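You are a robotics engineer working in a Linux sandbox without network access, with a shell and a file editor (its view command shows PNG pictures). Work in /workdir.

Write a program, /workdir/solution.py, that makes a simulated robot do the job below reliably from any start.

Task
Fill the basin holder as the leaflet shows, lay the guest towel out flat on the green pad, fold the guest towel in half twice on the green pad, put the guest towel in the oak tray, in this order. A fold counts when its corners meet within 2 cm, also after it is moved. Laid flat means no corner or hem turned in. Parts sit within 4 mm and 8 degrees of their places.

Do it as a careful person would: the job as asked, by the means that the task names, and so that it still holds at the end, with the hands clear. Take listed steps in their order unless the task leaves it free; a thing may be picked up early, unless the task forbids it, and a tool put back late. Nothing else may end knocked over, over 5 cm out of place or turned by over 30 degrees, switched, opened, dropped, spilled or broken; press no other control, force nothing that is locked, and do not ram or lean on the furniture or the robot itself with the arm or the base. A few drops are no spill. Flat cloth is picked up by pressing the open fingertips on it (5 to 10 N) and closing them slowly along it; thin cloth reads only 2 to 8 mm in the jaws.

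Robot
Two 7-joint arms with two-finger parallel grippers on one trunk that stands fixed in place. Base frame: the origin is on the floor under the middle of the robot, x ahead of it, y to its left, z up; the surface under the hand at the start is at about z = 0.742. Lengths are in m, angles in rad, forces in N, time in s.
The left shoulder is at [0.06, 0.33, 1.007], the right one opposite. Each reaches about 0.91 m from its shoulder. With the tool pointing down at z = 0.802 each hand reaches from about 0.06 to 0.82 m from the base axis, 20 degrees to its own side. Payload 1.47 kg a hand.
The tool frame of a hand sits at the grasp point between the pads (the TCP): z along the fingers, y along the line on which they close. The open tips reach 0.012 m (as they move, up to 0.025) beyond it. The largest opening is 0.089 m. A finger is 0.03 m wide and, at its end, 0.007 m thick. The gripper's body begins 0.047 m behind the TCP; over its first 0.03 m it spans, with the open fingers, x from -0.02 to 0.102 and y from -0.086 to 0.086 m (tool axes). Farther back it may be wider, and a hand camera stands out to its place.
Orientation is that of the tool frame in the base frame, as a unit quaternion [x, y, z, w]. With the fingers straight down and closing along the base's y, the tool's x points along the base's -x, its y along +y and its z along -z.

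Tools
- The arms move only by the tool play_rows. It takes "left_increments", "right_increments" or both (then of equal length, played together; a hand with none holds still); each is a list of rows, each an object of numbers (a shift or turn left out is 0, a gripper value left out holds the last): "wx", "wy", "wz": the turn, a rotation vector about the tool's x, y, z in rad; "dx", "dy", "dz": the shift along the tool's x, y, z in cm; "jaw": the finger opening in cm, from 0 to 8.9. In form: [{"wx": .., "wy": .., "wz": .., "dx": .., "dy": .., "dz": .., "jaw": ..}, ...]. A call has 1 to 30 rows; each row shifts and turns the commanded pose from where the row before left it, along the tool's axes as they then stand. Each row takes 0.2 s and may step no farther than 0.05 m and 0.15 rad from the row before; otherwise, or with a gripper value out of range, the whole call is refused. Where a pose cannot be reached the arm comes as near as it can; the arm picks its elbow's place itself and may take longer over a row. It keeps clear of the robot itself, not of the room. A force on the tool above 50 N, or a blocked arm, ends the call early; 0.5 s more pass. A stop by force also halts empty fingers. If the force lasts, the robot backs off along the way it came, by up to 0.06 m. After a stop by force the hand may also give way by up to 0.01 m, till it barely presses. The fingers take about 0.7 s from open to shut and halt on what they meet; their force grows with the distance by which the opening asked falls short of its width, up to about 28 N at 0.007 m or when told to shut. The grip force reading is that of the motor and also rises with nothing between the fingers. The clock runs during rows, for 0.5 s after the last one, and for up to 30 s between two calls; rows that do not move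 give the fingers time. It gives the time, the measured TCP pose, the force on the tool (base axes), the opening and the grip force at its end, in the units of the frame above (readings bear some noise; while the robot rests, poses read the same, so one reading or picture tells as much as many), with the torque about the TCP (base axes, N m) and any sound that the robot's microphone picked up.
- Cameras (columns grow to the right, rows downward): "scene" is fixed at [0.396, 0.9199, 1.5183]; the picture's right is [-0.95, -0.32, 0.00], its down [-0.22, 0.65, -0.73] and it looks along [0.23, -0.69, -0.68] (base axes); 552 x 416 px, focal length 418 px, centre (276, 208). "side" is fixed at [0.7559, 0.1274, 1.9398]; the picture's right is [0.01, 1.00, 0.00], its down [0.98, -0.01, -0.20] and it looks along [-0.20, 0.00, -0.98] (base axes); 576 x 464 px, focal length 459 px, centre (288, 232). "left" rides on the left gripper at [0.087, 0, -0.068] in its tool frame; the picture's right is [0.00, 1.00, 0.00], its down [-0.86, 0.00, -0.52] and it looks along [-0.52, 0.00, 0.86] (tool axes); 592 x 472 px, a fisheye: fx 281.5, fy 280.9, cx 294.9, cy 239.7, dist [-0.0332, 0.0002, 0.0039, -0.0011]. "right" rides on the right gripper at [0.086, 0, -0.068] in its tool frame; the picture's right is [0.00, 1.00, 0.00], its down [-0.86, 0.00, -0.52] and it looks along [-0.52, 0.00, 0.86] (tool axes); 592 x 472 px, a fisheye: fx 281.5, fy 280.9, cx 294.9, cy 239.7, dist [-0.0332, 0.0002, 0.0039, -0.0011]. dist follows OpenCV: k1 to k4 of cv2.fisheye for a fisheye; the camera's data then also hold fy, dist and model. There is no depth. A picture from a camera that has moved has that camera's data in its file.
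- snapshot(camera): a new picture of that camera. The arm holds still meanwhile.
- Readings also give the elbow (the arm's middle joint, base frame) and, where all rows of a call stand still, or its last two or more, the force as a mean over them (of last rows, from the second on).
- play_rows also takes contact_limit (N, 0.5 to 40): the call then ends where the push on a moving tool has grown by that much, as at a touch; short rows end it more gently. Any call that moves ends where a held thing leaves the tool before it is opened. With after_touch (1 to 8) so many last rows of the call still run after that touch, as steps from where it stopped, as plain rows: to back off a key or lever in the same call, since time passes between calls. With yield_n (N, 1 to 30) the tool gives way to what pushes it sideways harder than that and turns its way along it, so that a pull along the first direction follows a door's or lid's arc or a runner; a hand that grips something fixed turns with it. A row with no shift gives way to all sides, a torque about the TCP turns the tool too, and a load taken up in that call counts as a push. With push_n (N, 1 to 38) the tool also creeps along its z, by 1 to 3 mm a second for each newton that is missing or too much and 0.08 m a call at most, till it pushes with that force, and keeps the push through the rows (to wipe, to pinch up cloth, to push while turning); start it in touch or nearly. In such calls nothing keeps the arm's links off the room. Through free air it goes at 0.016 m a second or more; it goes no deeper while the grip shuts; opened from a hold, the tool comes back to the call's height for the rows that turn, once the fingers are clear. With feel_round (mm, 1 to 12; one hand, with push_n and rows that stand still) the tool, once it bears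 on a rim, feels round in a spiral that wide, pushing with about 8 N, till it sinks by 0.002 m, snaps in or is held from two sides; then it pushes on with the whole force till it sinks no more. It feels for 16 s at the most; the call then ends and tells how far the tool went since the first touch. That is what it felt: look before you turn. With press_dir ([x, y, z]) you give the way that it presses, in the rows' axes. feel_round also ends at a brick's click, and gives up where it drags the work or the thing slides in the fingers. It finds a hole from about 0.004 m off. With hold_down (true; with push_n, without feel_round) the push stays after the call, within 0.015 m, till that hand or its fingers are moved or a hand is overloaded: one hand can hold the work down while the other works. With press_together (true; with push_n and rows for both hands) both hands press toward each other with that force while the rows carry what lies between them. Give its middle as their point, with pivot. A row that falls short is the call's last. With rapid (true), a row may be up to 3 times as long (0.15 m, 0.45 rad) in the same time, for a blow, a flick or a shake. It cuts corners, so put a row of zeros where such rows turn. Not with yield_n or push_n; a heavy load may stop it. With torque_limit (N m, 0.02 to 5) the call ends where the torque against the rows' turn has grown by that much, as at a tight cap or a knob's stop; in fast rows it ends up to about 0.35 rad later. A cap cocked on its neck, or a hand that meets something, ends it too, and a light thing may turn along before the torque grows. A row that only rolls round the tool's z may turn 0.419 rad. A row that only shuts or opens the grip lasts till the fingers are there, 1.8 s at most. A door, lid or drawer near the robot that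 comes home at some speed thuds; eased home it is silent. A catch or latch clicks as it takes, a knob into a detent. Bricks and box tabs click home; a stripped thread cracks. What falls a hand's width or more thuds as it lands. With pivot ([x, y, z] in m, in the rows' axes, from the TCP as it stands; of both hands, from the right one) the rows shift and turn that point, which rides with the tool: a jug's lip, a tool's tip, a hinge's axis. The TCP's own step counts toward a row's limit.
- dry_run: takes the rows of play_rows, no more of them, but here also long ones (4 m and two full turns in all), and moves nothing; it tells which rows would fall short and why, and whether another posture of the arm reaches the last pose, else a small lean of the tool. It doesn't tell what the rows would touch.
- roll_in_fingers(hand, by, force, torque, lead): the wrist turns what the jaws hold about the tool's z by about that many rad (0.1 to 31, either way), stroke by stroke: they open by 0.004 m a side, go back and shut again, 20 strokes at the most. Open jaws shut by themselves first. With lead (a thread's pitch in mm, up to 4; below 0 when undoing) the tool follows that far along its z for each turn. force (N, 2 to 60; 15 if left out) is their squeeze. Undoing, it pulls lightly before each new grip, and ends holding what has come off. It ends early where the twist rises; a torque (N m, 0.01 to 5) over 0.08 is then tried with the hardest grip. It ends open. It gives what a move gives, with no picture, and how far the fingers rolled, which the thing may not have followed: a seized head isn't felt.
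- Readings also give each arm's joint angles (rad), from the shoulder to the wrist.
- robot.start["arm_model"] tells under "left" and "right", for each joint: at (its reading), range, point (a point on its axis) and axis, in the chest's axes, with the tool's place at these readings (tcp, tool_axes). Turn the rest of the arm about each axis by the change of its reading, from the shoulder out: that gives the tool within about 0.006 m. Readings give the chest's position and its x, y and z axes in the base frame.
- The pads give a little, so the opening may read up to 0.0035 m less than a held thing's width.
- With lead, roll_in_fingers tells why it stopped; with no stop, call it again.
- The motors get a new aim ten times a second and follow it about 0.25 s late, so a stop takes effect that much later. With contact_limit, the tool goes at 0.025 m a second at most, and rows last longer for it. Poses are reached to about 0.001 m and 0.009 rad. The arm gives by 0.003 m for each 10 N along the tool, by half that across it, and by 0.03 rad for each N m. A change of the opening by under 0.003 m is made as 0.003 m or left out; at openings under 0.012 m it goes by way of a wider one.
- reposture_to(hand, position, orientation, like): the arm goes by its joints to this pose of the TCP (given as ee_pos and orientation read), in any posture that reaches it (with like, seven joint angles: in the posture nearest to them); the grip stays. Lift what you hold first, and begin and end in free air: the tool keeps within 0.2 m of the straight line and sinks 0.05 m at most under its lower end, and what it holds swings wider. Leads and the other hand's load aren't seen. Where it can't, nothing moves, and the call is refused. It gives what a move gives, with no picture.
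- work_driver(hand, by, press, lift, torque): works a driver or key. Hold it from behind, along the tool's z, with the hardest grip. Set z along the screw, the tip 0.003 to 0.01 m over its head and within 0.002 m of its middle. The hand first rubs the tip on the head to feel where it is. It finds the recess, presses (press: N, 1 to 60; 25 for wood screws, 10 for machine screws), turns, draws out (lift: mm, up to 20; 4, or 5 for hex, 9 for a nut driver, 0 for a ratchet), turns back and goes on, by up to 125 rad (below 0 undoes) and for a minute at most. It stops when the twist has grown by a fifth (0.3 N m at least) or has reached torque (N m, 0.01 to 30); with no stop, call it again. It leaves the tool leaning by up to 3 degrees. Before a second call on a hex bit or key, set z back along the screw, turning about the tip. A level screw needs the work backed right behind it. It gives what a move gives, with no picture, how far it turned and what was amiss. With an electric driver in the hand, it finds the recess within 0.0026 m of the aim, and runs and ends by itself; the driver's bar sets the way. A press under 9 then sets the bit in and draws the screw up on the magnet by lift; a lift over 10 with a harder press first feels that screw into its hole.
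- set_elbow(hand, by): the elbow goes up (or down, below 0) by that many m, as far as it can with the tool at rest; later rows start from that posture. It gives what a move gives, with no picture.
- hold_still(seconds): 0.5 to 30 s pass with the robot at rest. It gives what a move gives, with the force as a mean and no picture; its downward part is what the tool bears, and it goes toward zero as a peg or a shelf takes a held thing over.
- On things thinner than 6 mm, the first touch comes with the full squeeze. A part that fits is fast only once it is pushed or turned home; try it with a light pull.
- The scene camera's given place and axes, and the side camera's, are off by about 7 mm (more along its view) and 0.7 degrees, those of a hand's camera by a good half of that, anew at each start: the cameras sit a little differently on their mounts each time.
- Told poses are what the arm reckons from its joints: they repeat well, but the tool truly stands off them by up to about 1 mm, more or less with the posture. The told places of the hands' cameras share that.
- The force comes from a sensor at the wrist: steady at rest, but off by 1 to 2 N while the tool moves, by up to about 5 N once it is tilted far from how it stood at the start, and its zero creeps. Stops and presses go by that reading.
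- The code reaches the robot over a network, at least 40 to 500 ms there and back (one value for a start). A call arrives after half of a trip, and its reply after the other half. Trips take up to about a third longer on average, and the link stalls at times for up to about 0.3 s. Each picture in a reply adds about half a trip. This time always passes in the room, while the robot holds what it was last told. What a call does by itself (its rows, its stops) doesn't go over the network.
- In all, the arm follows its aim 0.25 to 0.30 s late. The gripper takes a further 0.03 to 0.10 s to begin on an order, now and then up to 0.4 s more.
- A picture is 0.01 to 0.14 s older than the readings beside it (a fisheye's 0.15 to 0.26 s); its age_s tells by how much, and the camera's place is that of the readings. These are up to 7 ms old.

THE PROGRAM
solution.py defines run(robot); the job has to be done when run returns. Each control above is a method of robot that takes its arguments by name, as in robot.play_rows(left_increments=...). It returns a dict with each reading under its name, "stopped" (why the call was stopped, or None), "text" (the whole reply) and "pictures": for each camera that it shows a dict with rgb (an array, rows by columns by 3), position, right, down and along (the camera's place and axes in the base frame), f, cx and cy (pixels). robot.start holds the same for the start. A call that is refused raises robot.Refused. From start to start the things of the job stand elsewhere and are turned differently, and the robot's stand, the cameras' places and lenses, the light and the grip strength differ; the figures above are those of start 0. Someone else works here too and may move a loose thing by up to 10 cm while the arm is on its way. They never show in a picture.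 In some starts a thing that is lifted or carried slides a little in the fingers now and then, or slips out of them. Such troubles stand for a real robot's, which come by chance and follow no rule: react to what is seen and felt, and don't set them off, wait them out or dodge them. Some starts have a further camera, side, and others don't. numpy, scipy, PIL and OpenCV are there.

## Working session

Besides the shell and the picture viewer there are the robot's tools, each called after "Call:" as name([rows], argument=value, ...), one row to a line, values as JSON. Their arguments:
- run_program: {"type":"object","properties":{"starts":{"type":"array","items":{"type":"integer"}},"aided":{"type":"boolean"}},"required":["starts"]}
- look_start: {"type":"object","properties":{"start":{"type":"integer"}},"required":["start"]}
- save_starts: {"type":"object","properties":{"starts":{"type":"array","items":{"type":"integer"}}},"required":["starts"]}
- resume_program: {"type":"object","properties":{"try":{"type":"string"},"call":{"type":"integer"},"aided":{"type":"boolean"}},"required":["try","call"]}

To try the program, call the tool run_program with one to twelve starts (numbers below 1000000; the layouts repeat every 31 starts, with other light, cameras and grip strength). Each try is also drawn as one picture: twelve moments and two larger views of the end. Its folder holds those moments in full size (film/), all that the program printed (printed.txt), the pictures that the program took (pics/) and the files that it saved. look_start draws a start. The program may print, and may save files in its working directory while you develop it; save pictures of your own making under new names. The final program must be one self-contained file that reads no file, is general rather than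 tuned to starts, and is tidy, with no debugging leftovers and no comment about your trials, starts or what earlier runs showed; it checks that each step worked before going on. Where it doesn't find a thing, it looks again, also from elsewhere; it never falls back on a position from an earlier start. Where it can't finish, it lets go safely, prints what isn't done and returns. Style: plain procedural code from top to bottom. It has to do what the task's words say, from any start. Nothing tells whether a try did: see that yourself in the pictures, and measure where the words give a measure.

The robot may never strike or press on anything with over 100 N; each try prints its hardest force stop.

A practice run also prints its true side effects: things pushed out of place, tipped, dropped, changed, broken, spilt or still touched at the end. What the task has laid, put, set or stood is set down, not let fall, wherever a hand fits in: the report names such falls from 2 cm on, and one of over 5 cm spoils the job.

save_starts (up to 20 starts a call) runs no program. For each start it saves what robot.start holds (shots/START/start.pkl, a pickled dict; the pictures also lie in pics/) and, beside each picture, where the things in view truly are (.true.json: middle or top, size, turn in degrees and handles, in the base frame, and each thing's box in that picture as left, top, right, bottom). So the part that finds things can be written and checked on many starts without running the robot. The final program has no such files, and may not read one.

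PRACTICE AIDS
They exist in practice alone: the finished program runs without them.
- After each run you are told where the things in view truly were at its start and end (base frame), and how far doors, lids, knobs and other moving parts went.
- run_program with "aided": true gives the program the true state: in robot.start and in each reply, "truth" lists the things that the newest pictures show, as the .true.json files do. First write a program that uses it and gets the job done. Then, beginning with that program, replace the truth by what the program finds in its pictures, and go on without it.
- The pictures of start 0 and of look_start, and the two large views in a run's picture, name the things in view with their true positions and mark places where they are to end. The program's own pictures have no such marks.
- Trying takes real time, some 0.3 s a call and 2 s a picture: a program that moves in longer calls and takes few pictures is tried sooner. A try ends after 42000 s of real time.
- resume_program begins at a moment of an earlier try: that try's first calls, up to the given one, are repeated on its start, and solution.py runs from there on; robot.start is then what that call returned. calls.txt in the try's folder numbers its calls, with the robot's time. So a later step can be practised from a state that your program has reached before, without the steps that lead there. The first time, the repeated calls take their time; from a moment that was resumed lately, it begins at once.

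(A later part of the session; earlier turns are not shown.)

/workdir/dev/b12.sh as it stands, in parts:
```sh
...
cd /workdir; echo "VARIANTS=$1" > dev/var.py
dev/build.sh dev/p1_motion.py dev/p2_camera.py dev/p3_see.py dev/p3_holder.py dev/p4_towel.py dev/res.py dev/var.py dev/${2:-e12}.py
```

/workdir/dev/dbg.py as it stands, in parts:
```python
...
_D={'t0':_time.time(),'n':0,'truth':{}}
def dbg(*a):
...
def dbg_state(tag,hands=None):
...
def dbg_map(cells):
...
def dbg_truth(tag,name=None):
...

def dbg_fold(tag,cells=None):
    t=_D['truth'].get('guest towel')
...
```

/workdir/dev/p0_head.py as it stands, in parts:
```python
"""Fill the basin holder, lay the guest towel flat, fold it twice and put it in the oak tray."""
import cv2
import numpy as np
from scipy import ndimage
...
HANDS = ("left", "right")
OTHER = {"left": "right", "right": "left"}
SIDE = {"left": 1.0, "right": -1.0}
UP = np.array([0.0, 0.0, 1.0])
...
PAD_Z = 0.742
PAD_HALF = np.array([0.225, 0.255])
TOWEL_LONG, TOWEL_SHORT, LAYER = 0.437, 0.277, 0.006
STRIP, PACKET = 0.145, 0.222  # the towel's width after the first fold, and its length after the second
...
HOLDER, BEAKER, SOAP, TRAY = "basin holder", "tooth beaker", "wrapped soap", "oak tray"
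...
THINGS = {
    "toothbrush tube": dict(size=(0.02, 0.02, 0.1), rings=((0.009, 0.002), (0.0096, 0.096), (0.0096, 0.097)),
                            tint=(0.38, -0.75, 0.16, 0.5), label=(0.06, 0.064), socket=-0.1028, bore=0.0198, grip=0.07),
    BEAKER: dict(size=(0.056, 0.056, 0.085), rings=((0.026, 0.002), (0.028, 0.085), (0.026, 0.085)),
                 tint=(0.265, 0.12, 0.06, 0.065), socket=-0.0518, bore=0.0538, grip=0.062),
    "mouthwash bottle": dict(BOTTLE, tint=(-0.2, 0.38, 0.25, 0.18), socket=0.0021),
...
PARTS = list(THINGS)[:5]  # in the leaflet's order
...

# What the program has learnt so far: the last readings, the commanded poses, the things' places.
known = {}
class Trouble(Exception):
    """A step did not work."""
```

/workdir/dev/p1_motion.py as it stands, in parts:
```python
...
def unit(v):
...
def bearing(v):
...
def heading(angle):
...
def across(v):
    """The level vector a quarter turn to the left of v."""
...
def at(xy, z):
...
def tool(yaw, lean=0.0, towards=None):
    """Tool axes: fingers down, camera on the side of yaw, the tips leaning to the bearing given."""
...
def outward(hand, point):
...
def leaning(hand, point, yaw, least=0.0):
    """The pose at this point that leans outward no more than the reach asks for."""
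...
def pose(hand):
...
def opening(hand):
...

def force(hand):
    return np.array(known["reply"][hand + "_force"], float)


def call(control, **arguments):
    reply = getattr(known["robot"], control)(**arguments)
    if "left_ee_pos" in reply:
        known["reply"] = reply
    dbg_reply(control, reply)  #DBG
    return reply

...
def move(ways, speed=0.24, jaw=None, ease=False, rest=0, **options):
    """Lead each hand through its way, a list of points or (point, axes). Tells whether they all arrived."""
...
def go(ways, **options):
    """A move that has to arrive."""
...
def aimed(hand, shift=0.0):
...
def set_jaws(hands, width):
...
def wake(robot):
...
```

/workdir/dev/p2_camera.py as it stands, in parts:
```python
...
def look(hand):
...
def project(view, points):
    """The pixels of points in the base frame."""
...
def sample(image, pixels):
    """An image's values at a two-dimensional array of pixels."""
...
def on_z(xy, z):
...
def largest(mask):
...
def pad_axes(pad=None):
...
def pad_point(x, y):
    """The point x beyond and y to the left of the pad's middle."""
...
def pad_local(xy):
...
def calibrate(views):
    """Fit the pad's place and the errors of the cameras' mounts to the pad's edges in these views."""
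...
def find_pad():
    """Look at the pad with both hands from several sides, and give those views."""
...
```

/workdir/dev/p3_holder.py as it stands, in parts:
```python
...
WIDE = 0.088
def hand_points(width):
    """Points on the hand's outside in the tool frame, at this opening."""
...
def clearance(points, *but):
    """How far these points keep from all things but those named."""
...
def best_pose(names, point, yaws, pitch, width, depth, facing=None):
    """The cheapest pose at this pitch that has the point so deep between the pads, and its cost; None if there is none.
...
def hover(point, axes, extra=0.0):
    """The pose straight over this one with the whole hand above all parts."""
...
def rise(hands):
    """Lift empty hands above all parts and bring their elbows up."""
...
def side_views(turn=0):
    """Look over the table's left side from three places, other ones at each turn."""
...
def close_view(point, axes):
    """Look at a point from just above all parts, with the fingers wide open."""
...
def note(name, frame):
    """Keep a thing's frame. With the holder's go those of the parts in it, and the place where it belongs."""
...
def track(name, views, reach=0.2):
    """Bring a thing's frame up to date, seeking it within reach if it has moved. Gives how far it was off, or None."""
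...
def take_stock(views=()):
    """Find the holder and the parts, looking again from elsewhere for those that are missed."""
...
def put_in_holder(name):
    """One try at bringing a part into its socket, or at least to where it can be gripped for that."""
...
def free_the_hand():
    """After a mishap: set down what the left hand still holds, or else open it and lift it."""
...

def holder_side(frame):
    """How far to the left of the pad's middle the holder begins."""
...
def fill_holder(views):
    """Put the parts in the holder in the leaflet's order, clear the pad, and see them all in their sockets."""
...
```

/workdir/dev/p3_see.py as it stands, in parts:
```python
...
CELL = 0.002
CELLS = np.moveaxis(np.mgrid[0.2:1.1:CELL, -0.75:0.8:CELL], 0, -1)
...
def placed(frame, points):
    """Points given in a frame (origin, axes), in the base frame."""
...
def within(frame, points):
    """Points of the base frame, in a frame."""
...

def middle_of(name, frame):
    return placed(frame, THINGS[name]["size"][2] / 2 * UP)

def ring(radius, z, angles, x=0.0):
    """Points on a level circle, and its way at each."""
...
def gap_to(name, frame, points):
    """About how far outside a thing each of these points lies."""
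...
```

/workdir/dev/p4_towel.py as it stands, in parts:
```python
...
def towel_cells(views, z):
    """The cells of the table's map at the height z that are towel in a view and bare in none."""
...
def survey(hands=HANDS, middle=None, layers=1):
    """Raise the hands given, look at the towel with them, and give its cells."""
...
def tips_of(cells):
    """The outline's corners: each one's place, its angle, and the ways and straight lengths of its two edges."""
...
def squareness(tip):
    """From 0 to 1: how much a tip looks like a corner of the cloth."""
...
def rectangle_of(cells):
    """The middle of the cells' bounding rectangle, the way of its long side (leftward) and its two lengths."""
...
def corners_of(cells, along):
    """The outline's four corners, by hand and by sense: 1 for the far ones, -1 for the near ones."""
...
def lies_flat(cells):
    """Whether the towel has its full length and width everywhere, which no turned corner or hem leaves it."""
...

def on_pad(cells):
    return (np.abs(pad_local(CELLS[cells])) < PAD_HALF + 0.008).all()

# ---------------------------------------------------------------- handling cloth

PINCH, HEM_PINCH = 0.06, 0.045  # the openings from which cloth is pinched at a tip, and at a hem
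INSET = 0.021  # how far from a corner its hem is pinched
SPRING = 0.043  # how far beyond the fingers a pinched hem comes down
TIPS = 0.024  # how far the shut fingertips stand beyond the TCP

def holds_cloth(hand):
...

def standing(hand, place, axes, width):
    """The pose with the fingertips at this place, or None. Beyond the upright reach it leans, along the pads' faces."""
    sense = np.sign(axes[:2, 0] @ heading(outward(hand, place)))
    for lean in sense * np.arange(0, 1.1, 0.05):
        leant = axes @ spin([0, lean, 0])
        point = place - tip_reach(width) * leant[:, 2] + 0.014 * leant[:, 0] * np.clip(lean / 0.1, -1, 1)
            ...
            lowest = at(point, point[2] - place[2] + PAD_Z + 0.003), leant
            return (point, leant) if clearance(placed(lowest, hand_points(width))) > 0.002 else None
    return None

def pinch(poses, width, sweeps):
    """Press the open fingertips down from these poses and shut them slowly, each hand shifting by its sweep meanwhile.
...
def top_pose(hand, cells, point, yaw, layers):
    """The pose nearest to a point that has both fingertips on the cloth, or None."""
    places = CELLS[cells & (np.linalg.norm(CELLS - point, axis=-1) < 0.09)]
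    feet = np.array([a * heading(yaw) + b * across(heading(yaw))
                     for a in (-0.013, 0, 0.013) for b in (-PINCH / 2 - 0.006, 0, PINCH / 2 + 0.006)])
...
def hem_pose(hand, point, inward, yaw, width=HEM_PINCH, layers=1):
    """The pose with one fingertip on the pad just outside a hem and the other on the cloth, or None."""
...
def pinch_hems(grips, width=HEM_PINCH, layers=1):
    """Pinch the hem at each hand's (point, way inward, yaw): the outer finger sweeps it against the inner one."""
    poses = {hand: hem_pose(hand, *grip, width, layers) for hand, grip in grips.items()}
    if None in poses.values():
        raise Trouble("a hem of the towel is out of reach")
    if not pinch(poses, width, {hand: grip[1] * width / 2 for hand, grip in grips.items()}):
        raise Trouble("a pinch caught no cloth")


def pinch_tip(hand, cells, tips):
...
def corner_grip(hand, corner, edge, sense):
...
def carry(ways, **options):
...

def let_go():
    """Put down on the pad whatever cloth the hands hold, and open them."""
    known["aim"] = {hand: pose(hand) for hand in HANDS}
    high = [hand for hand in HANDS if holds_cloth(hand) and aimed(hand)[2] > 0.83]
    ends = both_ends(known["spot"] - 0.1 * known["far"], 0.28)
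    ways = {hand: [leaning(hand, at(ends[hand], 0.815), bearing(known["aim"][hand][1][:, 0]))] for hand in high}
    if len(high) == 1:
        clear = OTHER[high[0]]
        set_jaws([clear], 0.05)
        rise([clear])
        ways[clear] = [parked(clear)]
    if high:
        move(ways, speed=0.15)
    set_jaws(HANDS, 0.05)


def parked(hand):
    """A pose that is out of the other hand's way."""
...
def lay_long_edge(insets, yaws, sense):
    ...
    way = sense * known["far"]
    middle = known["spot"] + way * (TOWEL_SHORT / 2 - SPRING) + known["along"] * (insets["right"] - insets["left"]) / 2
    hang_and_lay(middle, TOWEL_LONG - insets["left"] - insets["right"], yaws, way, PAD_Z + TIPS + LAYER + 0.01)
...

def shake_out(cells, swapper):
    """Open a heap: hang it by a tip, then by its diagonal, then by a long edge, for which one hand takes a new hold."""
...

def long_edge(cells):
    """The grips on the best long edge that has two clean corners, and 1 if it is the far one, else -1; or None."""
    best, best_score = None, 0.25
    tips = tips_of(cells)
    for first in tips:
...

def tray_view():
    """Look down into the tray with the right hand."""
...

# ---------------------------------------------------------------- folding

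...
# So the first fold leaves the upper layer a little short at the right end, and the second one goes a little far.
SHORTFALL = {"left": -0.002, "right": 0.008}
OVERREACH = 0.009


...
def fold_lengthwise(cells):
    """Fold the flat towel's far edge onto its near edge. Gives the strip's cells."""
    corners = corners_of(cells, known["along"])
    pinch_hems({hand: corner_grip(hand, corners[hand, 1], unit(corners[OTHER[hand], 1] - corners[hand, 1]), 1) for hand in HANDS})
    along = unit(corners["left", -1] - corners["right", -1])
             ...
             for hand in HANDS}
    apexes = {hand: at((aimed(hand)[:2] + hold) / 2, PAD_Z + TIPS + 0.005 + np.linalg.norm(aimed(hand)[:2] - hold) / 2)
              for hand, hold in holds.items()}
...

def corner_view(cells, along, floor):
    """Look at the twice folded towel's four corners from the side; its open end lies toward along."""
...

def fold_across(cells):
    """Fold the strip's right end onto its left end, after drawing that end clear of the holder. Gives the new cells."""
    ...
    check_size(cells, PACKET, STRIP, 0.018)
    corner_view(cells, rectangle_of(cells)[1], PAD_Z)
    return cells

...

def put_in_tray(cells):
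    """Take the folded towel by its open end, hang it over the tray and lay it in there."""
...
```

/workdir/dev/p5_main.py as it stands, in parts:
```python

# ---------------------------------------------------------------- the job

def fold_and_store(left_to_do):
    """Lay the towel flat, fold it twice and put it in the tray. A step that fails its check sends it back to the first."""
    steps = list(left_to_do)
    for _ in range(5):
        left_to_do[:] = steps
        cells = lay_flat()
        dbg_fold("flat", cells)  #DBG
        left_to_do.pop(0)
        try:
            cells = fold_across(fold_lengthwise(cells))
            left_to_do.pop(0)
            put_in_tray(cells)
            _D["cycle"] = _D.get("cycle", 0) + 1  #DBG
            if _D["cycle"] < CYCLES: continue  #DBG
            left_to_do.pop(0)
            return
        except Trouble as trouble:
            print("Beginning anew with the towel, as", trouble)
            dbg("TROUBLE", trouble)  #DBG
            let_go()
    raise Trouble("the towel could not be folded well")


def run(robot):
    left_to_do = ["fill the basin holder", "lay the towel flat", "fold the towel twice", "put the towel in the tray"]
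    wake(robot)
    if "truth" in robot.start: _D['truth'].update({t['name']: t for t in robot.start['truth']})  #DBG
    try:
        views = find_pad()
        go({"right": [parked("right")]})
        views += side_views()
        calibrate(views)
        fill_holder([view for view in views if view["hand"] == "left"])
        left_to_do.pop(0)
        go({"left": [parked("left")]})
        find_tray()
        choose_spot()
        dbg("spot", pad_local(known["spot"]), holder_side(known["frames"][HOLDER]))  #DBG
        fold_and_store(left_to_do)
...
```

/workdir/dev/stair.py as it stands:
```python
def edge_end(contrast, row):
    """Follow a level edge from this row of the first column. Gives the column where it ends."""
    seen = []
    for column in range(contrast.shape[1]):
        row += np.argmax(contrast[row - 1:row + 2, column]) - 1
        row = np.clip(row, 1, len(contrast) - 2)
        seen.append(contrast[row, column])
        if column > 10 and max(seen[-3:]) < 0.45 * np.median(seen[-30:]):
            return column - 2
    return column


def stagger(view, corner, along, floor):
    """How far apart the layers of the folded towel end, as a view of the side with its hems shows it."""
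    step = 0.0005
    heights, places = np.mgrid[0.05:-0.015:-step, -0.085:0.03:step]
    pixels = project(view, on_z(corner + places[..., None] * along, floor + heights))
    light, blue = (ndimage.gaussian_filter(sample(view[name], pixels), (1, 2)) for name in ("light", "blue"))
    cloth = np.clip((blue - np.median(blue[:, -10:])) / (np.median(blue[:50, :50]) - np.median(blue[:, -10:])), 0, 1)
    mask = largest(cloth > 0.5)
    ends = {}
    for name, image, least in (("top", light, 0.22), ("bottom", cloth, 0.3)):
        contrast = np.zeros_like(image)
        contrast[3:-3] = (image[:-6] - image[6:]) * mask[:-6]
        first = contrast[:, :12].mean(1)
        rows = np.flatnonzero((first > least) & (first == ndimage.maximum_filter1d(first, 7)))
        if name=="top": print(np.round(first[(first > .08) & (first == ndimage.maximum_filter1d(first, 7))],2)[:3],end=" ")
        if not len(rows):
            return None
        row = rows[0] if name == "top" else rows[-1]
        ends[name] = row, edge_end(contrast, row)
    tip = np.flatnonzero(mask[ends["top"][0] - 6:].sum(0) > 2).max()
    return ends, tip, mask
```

```bash
cd /workdir; for d in runs/024_start* runs/019_start*; do grep -E "\] laid r|== tray" $d/log.txt | sed -E 's/.*laid r.* (o[0-9.]*)/\1/; s/.*(MAX [0-9]*).*/\1;/; s/.*open.*/open;/' | tr '\n' ' '; done; echo; cat dev/build.sh; sed -n 75,291p dev/p3_see.py | grep -n "def gap_to" -A22
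```

```text
o9.6 MAX 30; o13.7 MAX 39; o14.1 MAX 15; o10.4 MAX 15; o12.8 MAX 16; o15.1 MAX 36; o7.6 MAX 83; o13.7 MAX 17; o12.0 MAX 26; o10.1 open; o10.4 MAX 19; o14.0 MAX 13; o10.3 MAX 12; o14.1 MAX 16; o12.9 MAX 27; o9.9 MAX 24; o13.6 MAX 32; o12.8 MAX 26; o12.1 MAX 28; o8.4 open; o14.1 MAX 29; 
#!/bin/bash
# usage: build.sh [final] files...
cd /workdir
if [ "$1" = final ]; then shift; cat dev/p0_head.py "$@" | grep -v '#DBG' > solution.py
else cat dev/p0_head.py dev/dbg.py "$@" > solution.py; fi
python3 -m py_compile solution.py && wc -l solution.py
50:def gap_to(name, frame, points):
51-    """About how far outside a thing each of these points lies."""
52-    size, local = np.array(THINGS[name]["size"]), within(frame, points)
53-    beside = (np.abs(local[..., :2]) - size[:2] / 2).max(-1)
54-    if "rings" in THINGS[name]:
55-        beside = np.hypot(local[..., 0], local[..., 1]) - size[0] / 2
56-    if name == TRAY:  # only its rim is in the way
57-        beside = np.abs(beside + 0.003) - 0.003
58-    return np.maximum(beside, np.abs(local[..., 2] - size[2] / 2) - size[2] / 2)
59-
60-
61-def held_frame(hand_pose=None):
62-    """The frame of the part in the left hand, if that is in this pose."""
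63-    point, axes = hand_pose or pose("left")
64-    return point + axes @ known["held"]["offset"], axes @ known["held"]["turn"]
65-
66-
67-def unhidden(eye, points, but):
68-    """Which of these points no part but the one named hides from the eye."""
69-    frames = dict(known["frames"], **({known["held"]["name"]: held_frame()} if "held" in known else {}))
70-    sights = points[:, None] + np.linspace(0.01, 0.8, 40)[:, None] * (eye - points)[:, None]
71-    clear = points[:, 2] > (TABLE_Z + THINGS[HOLDER]["size"][2] + 0.003) * (but in known["seated"])
72-    for name in PARTS:
```

```bash
cd /workdir; cp dev/p4_towel.py dev/old3_p4_towel.txt; cp dev/p3_holder.py dev/old3_p3_holder.txt; python3 - <<'E'
import re
def sub(path,old,new,count=1):
    s=open(path).read(); assert s.count(old)>=1,(path,old[:60]); s=s.replace(old,new,count); open(path,'w').write(s)
def cut(path,start,end,new):
    s=open(path).read(); a=s.index(start); b=s.index(end,a) if end else len(s); open(path,'w').write(s[:a]+new+s[b:])
H='dev/p3_holder.py'; T='dev/p4_towel.py'; M='dev/p1_motion.py'
cut(H,'def holder_side(frame):',None,'''def fill_holder(views=()):
    """Look at the holder, and put the parts that it lacks in their sockets in the leaflet's order."""
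    take_stock(views)
    mishap = False
    for _ in range(18):
        try:
            if mishap:
                free_the_hand()
                take_stock()
            missing, mishap = [name for name in PARTS if name not in known["seated"]], False
            if not missing:
                return
            put_in_holder(missing[0])
        except Trouble as trouble:
            print("Trying again, as", trouble)
            dbg("TROUBLE", trouble)  #DBG
            mishap = True
    raise Trouble("not all parts could be put in the holder")


# ---------------------------------------------------------------- making room on the pad

def holder_side():
    """How far to the left of the pad's middle the holder begins."""
    length, width, _ = THINGS[HOLDER]["size"]
    corners = [(a * length / 2, b * width / 2, 0) for a in (1, -1) for b in (1, -1)]
    return pad_local(placed(known["frames"][HOLDER], corners))[:, 1].min()


def holder_grip():
    """The pose that has the holder's end between the pads."""
    frame = known["frames"][HOLDER]
    yaws = bearing(frame[1][:, 0]) + np.array([0, np.pi])
    grip, _ = min((best_pose([HOLDER, SOAP], placed(frame, [0.108, 0, 0.027]), yaws, pitch, WIDE, 0.002)
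                   for pitch in np.arange(-0.3, 0.8, 0.1)), key=lambda result: result[1])
    if grip is None:
        raise Trouble("there is no way to grip the holder")
    return grip


def slide_holder(shift):
    """Grip the holder and slide it by this much."""
    before, grip = known["frames"][HOLDER], holder_grip()
    dbg("slide", shift, holder_side(), grip[0])  #DBG
    if (track(HOLDER, [close_view(*grip)]) or 1.0) > 0.012:
        raise Trouble("the holder is no longer where it was")
    frame = known["frames"][HOLDER]
    point, axes = placed(frame, within(before, grip[0])), frame[1] @ before[1].T @ grip[1]
    go({"left": [hover(point, axes), point + 0.04 * UP]}, speed=0.1)
    go({"left": [point]}, contact_limit=6.0)
    set_jaws(["left"], 0.0)
    if abs(opening("left") - THINGS[HOLDER]["size"][1]) < 0.005:
        move({"left": [point + 0.0015 * UP, point + at(shift, 0.0015), point + at(shift, 0)]}, speed=0.02, contact_limit=20.0)
        known["frames"][HOLDER] = frame[0] + at(pose("left")[0] - point, 0), frame[1]
        note(HOLDER, known["frames"][HOLDER])
    set_jaws(["left"], WIDE)
    rise(["left"])
    dbg_truth("slid", HOLDER)  #DBG


def shift_off_pad():
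    """The shift of the holder that leaves the towel room on the pad."""
    return max(0.0, 0.238 - holder_side()) * pad_axes()[:, 1]


def shift_home():
    """The shift that brings the holder back to its place."""
    return (known["home"][0] - known["frames"][HOLDER][0])[:2]


def settle_holder(wanted_shift, slack):
    """Slide the holder till the shift that is still wanted is within slack, and see that it is still full."""
    for _ in range(4):
        fill_holder()
        if np.linalg.norm(wanted_shift()) <= slack:
            return
        try:
            slide_holder(wanted_shift())
        except Trouble as trouble:
            print("Trying again, as", trouble)
            dbg("TROUBLE", trouble)  #DBG
            free_the_hand()
    raise Trouble("the holder could not be slid to its place")


''')
sub(M,'''    reply = getattr(known["robot"], control)(**arguments)
''','''    try:
        reply = getattr(known["robot"], control)(**arguments)
    except known["robot"].Refused as refusal:
        raise Trouble("%s was refused: %s" % (control, refusal)) from None
''')
cut(M,'def force(hand):','def call(','')
cut('dev/p3_see.py','def middle_of(','def ring(','')

cut(T,'def on_pad(cells):','# ---------------------------------------------------------------- handling cloth','''def share_of(cells):
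    """How much of the towel's full area these cells cover."""
    return cells.sum() * CELL ** 2 / (TOWEL_LONG * TOWEL_SHORT)


def is_packet(cells):
    _, _, long, short = rectangle_of(cells)
    return long < PACKET + 0.05 and cells.sum() * CELL ** 2 > 0.87 * long * short


''')
sub(T,'''def standing(hand, place, axes, width):
    """The pose with the fingertips at this place, or None. Beyond the upright reach it leans, along the pads' faces."""
    sense = np.sign(axes[:2, 0] @ heading(outward(hand, place)))
    for lean in sense * np.arange(0, 1.1, 0.05):
''','''def off_the_rim(places, width):
    """Whether a pinch from this opening at these places cannot catch the tray's rim."""
    return gap_to(TRAY, known["frames"][TRAY], on_z(places[..., :2], PAD_Z)) > width / 2 + 0.015


def standing(hand, place, axes, width):
    """The pose with the fingertips at this place, or None. Beyond the upright reach it leans, along the pads' faces."""
    sense = np.sign(axes[:2, 0] @ heading(outward(hand, place)))
    for lean in sense * np.arange(0, 0.58, 0.05):
''')
sub(T,'''            return (point, leant) if clearance(placed(lowest, hand_points(width))) > 0.002 else None
''','''            clear = clearance(placed(lowest, hand_points(width))) > 0.002 and off_the_rim(place, width)
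            return (point, leant) if clear else None
''')
sub(T,'''    places = CELLS[cells & (np.linalg.norm(CELLS - point, axis=-1) < 0.09)]
''','''    places = CELLS[cells & (np.linalg.norm(CELLS - point, axis=-1) < 0.09) & off_the_rim(CELLS, PINCH)]
    if not len(places):
        return None
''')
sub(T,'''    """Pinch the hem at each hand's (point, way inward, yaw): the outer finger sweeps it against the inner one."""
''','''    """Pinch the hem at each hand's (point, way inward, yaw): the outer finger sweeps it against the inner one.

    Gives how much farther along the hem each hand holds it than asked, as a leaning hand does."""
''')
sub(T,'''        raise Trouble("a pinch caught no cloth")
''','''        raise Trouble("a pinch caught no cloth")
    return {hand: (placed(poses[hand], TIPS * UP)[:2] - point) @ heading(yaw) for hand, (point, _, yaw) in grips.items()}
''')
cut(T,'def let_go():','def parked(','''def let_go():
    """Put down on the pad whatever cloth the hands hold, open them and lift them."""
    known["aim"] = {hand: pose(hand) for hand in HANDS}
    high = [hand for hand in HANDS if "spot" in known and holds_cloth(hand) and aimed(hand)[2] > 0.83]
    if high:
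        ends = both_ends(known["spot"] - 0.08 * known["far"], 0.28)
        ways = {hand: [leaning(hand, at(ends[hand], 0.815), bearing(known["aim"][hand][1][:, 0]))] for hand in high}
        for hand in set(HANDS) - set(high):
            set_jaws([hand], 0.05)
            rise([hand])
            ways[hand] = [parked(hand)]
        move(ways, speed=0.15)
    set_jaws(HANDS, 0.05)
    rise(HANDS)


''')
sub(T,'way * (TOWEL_SHORT / 2 - SPRING) +','way * (TOWEL_SHORT / 2 - SPRING + 0.009) +')
cut(T,'def shake_out(','def long_edge(','''def drape(length):
    """Let the towel hang from the right hand, no longer than length, and lay it on the pad with its tail to the right."""
    top, yaw = PAD_Z + TIPS + length, bearing(known["far"])
    start, end = (known["spot"] + side * known["along"] for side in (-0.16, 0.1))
    stops = at(aimed("right"), top), at(start, top), at(end, max(top - 0.26, 0.82)), at(end, 0.81)
    go({"left": [parked("left")]})
    carry({"right": [leaning("right", stop, yaw) for stop in stops]}, speed=0.2)
    set_jaws(["right"], 0.05)


def pluck(cells):
    """Pinch the top layer of a folded or stray towel, at its loose corner if that can be, and drape it over the pad."""
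    middle, along, _, _ = rectangle_of(cells)
    along = along * np.sign(along @ (known["along"] + known["far"]))
    corner = corners_of(cells, along)["left", -1]
    go({"left": [parked("left")]})
    for place in (corner - 0.025 * (along + across(along)), (corner + middle) / 2, middle, middle - 0.05 * along):
        way = top_pose("right", cells, place, outward("right", place), 6)
        dbg("pluck", place, way and way[0])  #DBG
        if way and pinch({"right": way}, PINCH, {"right": np.zeros(2)}):
            return drape(TOWEL_LONG + 0.05)
    raise Trouble("the towel's top layer could not be pinched")


def shake_out(cells, swappers):
    """Open a heap: hang it by a tip, then by its diagonal, then by a long edge, for which one hand takes a new hold."""
    spot, along, far = known["spot"], known["along"], known["far"]
    diagonal, middle = np.hypot(TOWEL_LONG, TOWEL_SHORT), CELLS[cells].mean(0)
    go({"left": [parked("left")]})
    insets = {"right": pinch_tip("right", cells, sorted(tips_of(cells), key=lambda tip: (
        0.25 * (tip["place"] - middle) @ along + 0.03 * tip["angle"] - np.linalg.norm(tip["place"] - middle) - 0.04 * squareness(tip))))}

    # Hung by any point, the towel's lowest point is a corner; it is drawn out as the tail of a strip.
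    yaws = {hand: bearing(far) for hand in HANDS}
    line, top = spot - 0.02 * far, PAD_Z + diagonal - insets["right"] + 0.025
    carry({"right": [aimed("right", 0.06 * UP), leaning("right", at(line + 0.08 * along, top - 0.1), yaws["right"]),
                     leaning("right", at(line + 0.1 * along, top), yaws["right"])]}, speed=0.2, rest=2)
    carry({"right": [leaning("right", at(line - 0.37 * along, 0.92), yaws["right"])]}, speed=0.17)
    cells = survey(["left"], line - 0.07 * along)
    tail = ((CELLS[cells] - line) @ along).max(initial=-0.17)
    dbg("tail at", round(tail, 3))  #DBG
    if tail < 0.02:  # so short a strip is not held by a corner, but its tail is one
        return drape(tail + 0.49)
    tips = sorted(tips_of(cells), key=lambda tip: -tip["place"] @ along - 0.03 * squareness(tip))
    insets["left"] = pinch_tip("left", cells, tips[:1])

    # Laid down by its diagonal, the towel shows its other two corners. Only the upper one gives an untwisted edge.
    full, swapper = diagonal - insets["right"] - insets["left"] - 0.006, next(swappers)
    middle = spot - 0.11 * far + (0.19 - full / 2) * along
    hang_and_lay(middle, full, yaws, -far, 0.815)
    end, other = aimed(swapper)[:2], aimed(OTHER[swapper])[:2]
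    set_jaws([swapper], 0.03)
    cells = survey([swapper], middle + 0.12 * far + 0.05 * SIDE[swapper] * along)
    tips = [tip for tip in tips_of(cells) if SIDE[swapper] * (tip["place"] - other) @ along > 0.24
            and SIDE[swapper] * (end - tip["place"]) @ along > 0 and (tip["place"] - end) @ far > 0.1]
    if not tips:
        raise Trouble("the towel shows no side corner")
    tip = max(tips, key=lambda tip: tip["place"] @ far + 0.05 * squareness(tip))
    dbg("side", tip["place"], round(tip["angle"], 2))  #DBG
    grip = corner_grip(swapper, tip["place"], tip["back" if swapper == "left" else "forth"], 1)
    if hem_pose(swapper, *grip):
        insets[swapper], yaws[swapper] = INSET + pinch_hems({swapper: grip})[swapper], inward_yaws()[swapper]
    else:
        insets[swapper] = pinch_tip(swapper, cells, [tip])
    lay_long_edge(insets, yaws, -1)


''')
sub(T,'    best, best_score = None, 0.25\n','    best, best_score = None, 0.3 if share_of(cells) > 0.72 else 0.55\n')
cut(T,'def tray_view():','# ---------------------------------------------------------------- folding','''def tray_cells():
    """Look down into the tray with the right hand, and give the cells of the towel there."""
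    rise(["right"])
    go({"right": [leaning("right", at(known["frames"][TRAY][0] - [0.08, 0, 0], 0.98), 0.0, 0.3)]}, jaw=WIDE, rest=2)
    views = [look("right")]
    track(TRAY, views)
    cells = towel_cells(views, TRAY_FLOOR + 3.7 * LAYER)
    dbg_map(cells)  #DBG
    return cells


def far_grips(cells):
    """The grips on the flat towel's two far corners."""
    corners = corners_of(cells, known["along"])
    return {hand: corner_grip(hand, corners[hand, 1], unit(corners[OTHER[hand], 1] - corners[hand, 1]), 1) for hand in HANDS}


def well_placed(cells):
    """Whether the flat towel lies on the pad, with room for the fingers that are to fold it."""
    x, y = pad_local(CELLS[cells]).T
    dbg("placed?", np.array([x.min(), x.max(), y.min(), y.max(), holder_side()]))  #DBG
    return (np.abs(x).max() < PAD_HALF[0] + 0.005 and 0.011 - PAD_HALF[1] < y.min() and y.max() < min(PAD_HALF[1], holder_side() - 0.002)
            and all(hem_pose(hand, *grip) for hand, grip in far_grips(cells).items()))


def lay_flat():
    """Bring the towel from any state to lying flat on the pad. Gives its cells."""
    swappers, to_beat = itertools.cycle(HANDS), 0.0
    while known["reply"]["time"] < PATIENCE:
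        try:
            cells = survey()
            share, last, to_beat = share_of(cells), to_beat, 0.0
            if share < 0.07 or (pad_local(CELLS[cells])[:, 1] > -PAD_HALF[1]).mean() < 0.7:
                pluck(tray_cells())
            elif is_packet(cells):
                pluck(cells)
            elif lies_flat(cells) and well_placed(cells):
                return cells
            elif share > last and long_edge(cells):
                grips, sense = long_edge(cells)
                to_beat = min(share + 0.08, 0.9)
                lay_long_edge({hand: INSET + more for hand, more in pinch_hems(grips).items()}, inward_yaws(), -sense)
            else:
                dbg("shake", round(share, 2))  #DBG
                shake_out(cells, swappers)
        except Trouble as trouble:
            print("Trying again, as", trouble)
            dbg("TROUBLE", trouble)  #DBG
            let_go()
    raise Trouble("the towel does not come to lie flat")


''')
sub(T,'''SHORTFALL = {"left": -0.002, "right": 0.008}
OVERREACH = 0.009
''','''SHORTFALL = {"left": -0.002, "right": 0.0095}
OVERHANG = {"left": 0.003, "right": 0.005}
OVERREACH = 0.009
''')
cut(T,'    corners = corners_of(cells, known["along"])\n    pinch_hems({hand: corner_grip','    apexes = {hand','''    corners, more = corners_of(cells, known["along"]), pinch_hems(far_grips(cells))
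    along = unit(corners["left", -1] - corners["right", -1])
    holds = {hand: corners[hand, -1] - SIDE[hand] * (INSET + more[hand] + SHORTFALL[hand]) * along
             + (OVERHANG[hand] - SPRING) * across(along) for hand in HANDS}
''')
cut(T,'def corner_view(','def fold_across(','''def edge_end(contrast, row):
    """Follow a level edge from this row of the first column. Gives the column where it ends."""
    seen = []
    for column in range(contrast.shape[1]):
        if column % 2:
            row = np.clip(row + np.argmax(contrast[row - 1:row + 2, column]) - 1, 1, len(contrast) - 2)
        seen.append(contrast[row, column])
        if column > 10 and max(seen[-3:]) < 0.45 * np.median(seen[-30:]):
            break
    return column - 2


def stagger(view, corner, along, floor):
    """How far the folded towel's top and bottom layers end short of the longest one, from a view of its hems."""
    step = 0.0005
    heights, places = np.mgrid[0.05:-0.015:-step, -0.085:0.03:step]
    pixels = project(view, on_z(corner + places[..., None] * along, floor + heights))
    light, blue = (ndimage.gaussian_filter(sample(view[name], pixels), (1, 2)) for name in ("light", "blue"))
    bare, full = np.median(blue[:, -10:]), np.median(blue[:50, :50])
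    cloth = np.clip((blue - bare) / max(full - bare, 0.1), 0, 1)
    mask, rows, ends = largest(cloth > 0.5), [], []
    for image, which in ((light, 0), (cloth, -1)):  # the top layer's side is darker than its top
        contrast = np.pad((image[:-6] - image[6:]) * mask[:-6], ((3, 3), (0, 0)))
        first = contrast[:, :12].mean(1)
        edges = np.flatnonzero((first > 0.33) & (first == ndimage.maximum_filter1d(first, 7)))
        if not len(edges):
            raise Trouble("the folded towel's hems are not seen")
        rows.append(edges[which])
        ends.append(edge_end(contrast, edges[which]))
    if (rows[1] - rows[0]) * step < 2 * LAYER:
        raise Trouble("the folded towel does not show all its layers")
    return (np.flatnonzero(mask[max(0, rows[0] - 6):].sum(0) > 2).max() - np.array(ends)) * step + [0, 0.002]


def check_corners(cells, along, floor, most):
    """Look at the twice folded towel's four corners from the side, and make sure that they meet within most."""
    corner, _ = end_of(cells, "left", along)
    axes = tool(bearing(across(along)), 0.6, bearing(-across(along)))
    point = at(corner + 0.05 * (across(along) - along), floor + 0.093)
    rise(["right"])
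    go({"left": [parked("left")], "right": [(point + 0.09 * UP, axes)]}, jaw=WIDE)
    go({"right": [point]}, speed=0.12, rest=3)
    view = look("right")
    dbg("corner_view", [corner.tolist(), along.tolist(), floor, _D["n"]])  #DBG
    go({"right": [point + 0.09 * UP]}, rest=3)
    look("right"); dbg("corner_high", [corner.tolist(), along.tolist(), floor, _D["n"]])  #DBG
    apart = stagger(view, corner, along, floor).max()
    dbg("== stagger", 1000 * stagger(view, corner, along, floor))  #DBG
    if apart > most:
        raise Trouble("the folded towel's corners are %.3f m apart" % apart)


''')
sub(T,'''    corner_view(cells, rectangle_of(cells)[1], PAD_Z)
''','')
cut(T,'def put_in_tray(cells):',None,'''def take_up(cells, width, from_corner):
    """Pinch all four layers of the folded towel at its open end, and hang it from the right hand."""
    for _ in range(4):
        along = rectangle_of(cells)[1]
        corner, edge = end_of(cells, "left", along)
        point, axes = corner + from_corner * edge + 0.004 * along, tool(bearing(edge))
        go({"left": [parked("left")], "right": [(at(point - 0.035 * along, 0.92), axes)]})
        pinch_hems({"right": (point, -across(edge), bearing(edge))}, width, 4)
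        if opening("right") > 3.5 * PINCHED:
            start = known["aim"]["right"]
            carry({"right": [(start[0] + at(-0.08 * along, 0.1), axes)]}, speed=0.15, rest=2)
            dbg_state("lifted", ["right"])  #DBG
            if opening("right") > 3.3 * PINCHED:
                return carry({"right": [start[0] + at(-0.1 * along, 0.2)]}, speed=0.15)
            go({"right": [start]}, speed=0.1)
        dbg("== SOME LAYERS", opening("right"))  #DBG
        set_jaws(["right"], 0.05)
        cells = survey(layers=4)
        dbg_fold("again", cells)  #DBG
        check_size(cells, PACKET, STRIP, 0.018)
    raise Trouble("the fingers hold only some of the towel's layers")


def put_in_tray(cells):
    """Take the folded towel by its open end, hang it over the tray and lay it in there. Gives its cells and its way."""
    width, from_corner = 0.078, 0.055
    take_up(cells, width, from_corner)
    for _ in range(3):
        middle, axes = known["frames"][TRAY]
        way = axes[:2, 0] * np.sign(axes[0, 0])
        hold = middle[:2] + way * (PACKET / 2 - width + 0.012) + across(way) * (STRIP / 2 - from_corner - 0.013)
        yaw = bearing(-across(way))
        carry({"right": [leaning("right", at(hold - 0.18 * way, TRAY_FLOOR + TIPS + 0.19), yaw)]}, speed=0.15, rest=3)
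        if (track(TRAY, [look("right")]) or 0.0) < 0.015:
            break
    z = TRAY_FLOOR + TIPS + 4 * LAYER
    carry({"right": [leaning("right", at(hold - 0.03 * way, z + 0.035), yaw), leaning("right", at(hold, z + 0.008), yaw)]}, speed=0.12)
    dbg_state("laid", ["right"])  #DBG
    set_jaws(["right"], 0.03)
    go({"right": [aimed("right", at(0.026 * way, 0))]}, jaw=0.085, speed=0.05)
    go({"right": [aimed("right", 0.06 * UP)]}, speed=0.1)

    cells = tray_cells()
    dbg_fold("tray", cells)  #DBG
    check_size(cells, PACKET, STRIP, 0.018)
    if gap_to(TRAY, known["frames"][TRAY], on_z(CELLS[cells], TRAY_FLOOR)).min() < -0.001:
        raise Trouble("the towel lies on the tray's rim")
    along = rectangle_of(cells)[1]
    return cells, along * np.sign(along @ way)


def choose_spot():
    """Where on the pad the towel is to lie: well within reach."""
    known["along"], known["far"] = pad_axes()[:, 1], pad_axes()[:, 0]
    known["spot"] = pad_point(np.clip(0.567 - known["pad"][0], -0.07, 0.03), -0.005)

''')
sub(T,'TIPS = 0.024 ','PINCHED = 0.0031  # what the jaws read for each layer between them\nTIPS = 0.024 ')
sub('dev/p0_head.py','import cv2\n','import itertools\n\nimport cv2\n')
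sub('dev/p0_head.py','PAD_HALF = ','TRAY_FLOOR = 0.746\nPAD_HALF = ')
sub('dev/p0_head.py','# What the program has learnt','PATIENCE = 2700.0  # the time in s after which the towel is given up\n\n# What the program has learnt')
open('dev/p5_main.py','w').write('''
# ---------------------------------------------------------------- the job

STEPS = ["fill the basin holder", "lay the towel flat", "fold the towel twice", "put the towel in the tray"]


def fold_and_store(done):
    """Lay the towel flat, fold it twice and put it in the tray. A step that fails its check sends it back to the first."""
    for most in (0.018, 0.018, 0.019, 0.019, 0.02, 0.02):
        try:
            cells = lay_flat()
            dbg_fold("flat", cells)  #DBG
            done.append(STEPS[1])
            cells = fold_across(fold_lengthwise(cells))
            check_corners(cells, rectangle_of(cells)[1], PAD_Z, most + 0.001)
            if FORCE(1): raise Trouble("forced")  #DBG
            done.append(STEPS[2])
            check_corners(*put_in_tray(cells), TRAY_FLOOR, most)
            if FORCE(2): raise Trouble("forced")  #DBG
            done.append(STEPS[3])
            return
        except Trouble as trouble:
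            print("The towel is not right yet, as", trouble)
            dbg("TROUBLE", trouble)  #DBG
            del done[1:]
            let_go()
    raise Trouble("the towel could not be folded well")


def run(robot):
    done = []
    wake(robot)
    if "truth" in robot.start: _D['truth'].update({t['name']: t for t in robot.start['truth']})  #DBG
    try:
        views = find_pad()
        go({"right": [parked("right")]})
        views += side_views()
        calibrate(views)
        fill_holder([view for view in views if view["hand"] == "left"])
        settle_holder(shift_off_pad, 0.005)
        done.append(STEPS[0])
        go({"left": [parked("left")]})
        find_tray()
        choose_spot()
        dbg("spot", pad_local(known["spot"]), holder_side())  #DBG
        fold_and_store(done)
    except Trouble as trouble:
        print("Stopping, as", trouble)
        dbg("FAILED", trouble)  #DBG
    try:
        free_the_hand()
        let_go()
        if done:
            go({"right": [parked("right")]})
            settle_holder(shift_home, 0.04)
            go({"left": [parked("left")]})
    except Trouble as trouble:
        print("Not tidied up, as", trouble)
        dbg("FAILED", trouble)  #DBG
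    if known["seated"] != PARTS:
        done = done[1:]
    print("All done." if done == STEPS else "Not done: " + ", ".join(step for step in STEPS if step not in done))
''')
E
cat > dev/b.sh <<'E'
#!/bin/bash
# b.sh final | b.sh "python expr in stage and pad (x,y in mm) that says whether to force one redo"
cd /workdir; P="dev/p1_motion.py dev/p2_camera.py dev/p3_see.py dev/p3_holder.py dev/p4_towel.py dev/p5_main.py"
if [ "$1" = final ]; then dev/build.sh final $P; else cat > dev/var.py <<V
def FORCE(stage):
    x,y=np.round(known['pad'][:2]*20).astype(int).tolist()
    if _D.get('forced') or _D.get('flats',0)>1 or not (${1:-False}): return False
    _D['forced']=True; return True
V
dev/build.sh $P dev/var.py; fi
E
sed -i "s/^def dbg_fold(tag,cells=None):/def dbg_fold(tag,cells=None):\n    if tag=='flat': _D['flats']=_D.get('flats',0)+1/" dev/dbg.py
dev/b.sh final; python3 dev/lint.py
```

```text
1861 solution.py
unused []
```

```bash
cd /workdir; ls; ls dev; wc -l dev/p*.py solution.py 2>/dev/null; cat dev/b.sh
```

```text
__pycache__
dev
pics
runs
shots
solution.py
start0
v
b.sh
b12.sh
build.sh
col.py
common.py
cv_data.py
cv_show.py
cv_test.py
dbg.py
e1.py
e10.py
e11.py
e12.py
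e2.py
e3.py
e4.py
e5.py
e6.py
e6lib.py
e7.py
e8.py
e9.py
hmap.py
leaf.py
lg.sh
lib0.py
lint.py
map.py
maps.py
maps.sh
mkres.py
mont.py
off.py
old2_p4_towel.txt
old3_p3_holder.txt
old3_p4_towel.txt
old_p3_holder.txt
old_p3_see.txt
old_p4_towel.txt
ov.py
p0_head.py
p1_motion.py
p2_camera.py
p3_holder.py
p3_see.py
p4_towel.py
p5_main.py
rect.py
res.py
seq.py
show.py
stair.py
sum.sh
t_cal.py
t_cal2.py
t_plan.py
t_see.py
t_see2.py
tab.py
tow.py
var.py
    55 dev/p0_head.py
   228 dev/p1_motion.py
   179 dev/p2_camera.py
   465 dev/p3_holder.py
   287 dev/p3_see.py
   638 dev/p4_towel.py
    62 dev/p5_main.py
  1861 solution.py
  3775 total
#!/bin/bash
# b.sh final | b.sh "python expr in stage and pad (x,y in mm) that says whether to force one redo"
cd /workdir; P="dev/p1_motion.py dev/p2_camera.py dev/p3_see.py dev/p3_holder.py dev/p4_towel.py dev/p5_main.py"
if [ "$1" = final ]; then dev/build.sh final $P; else cat > dev/var.py <<V
def FORCE(stage):
    x,y=np.round(known['pad'][:2]*20).astype(int).tolist()
    if _D.get('forced') or _D.get('flats',0)>1 or not (${1:-False}): return False
    _D['forced']=True; return True
V
dev/build.sh $P dev/var.py; fi
```

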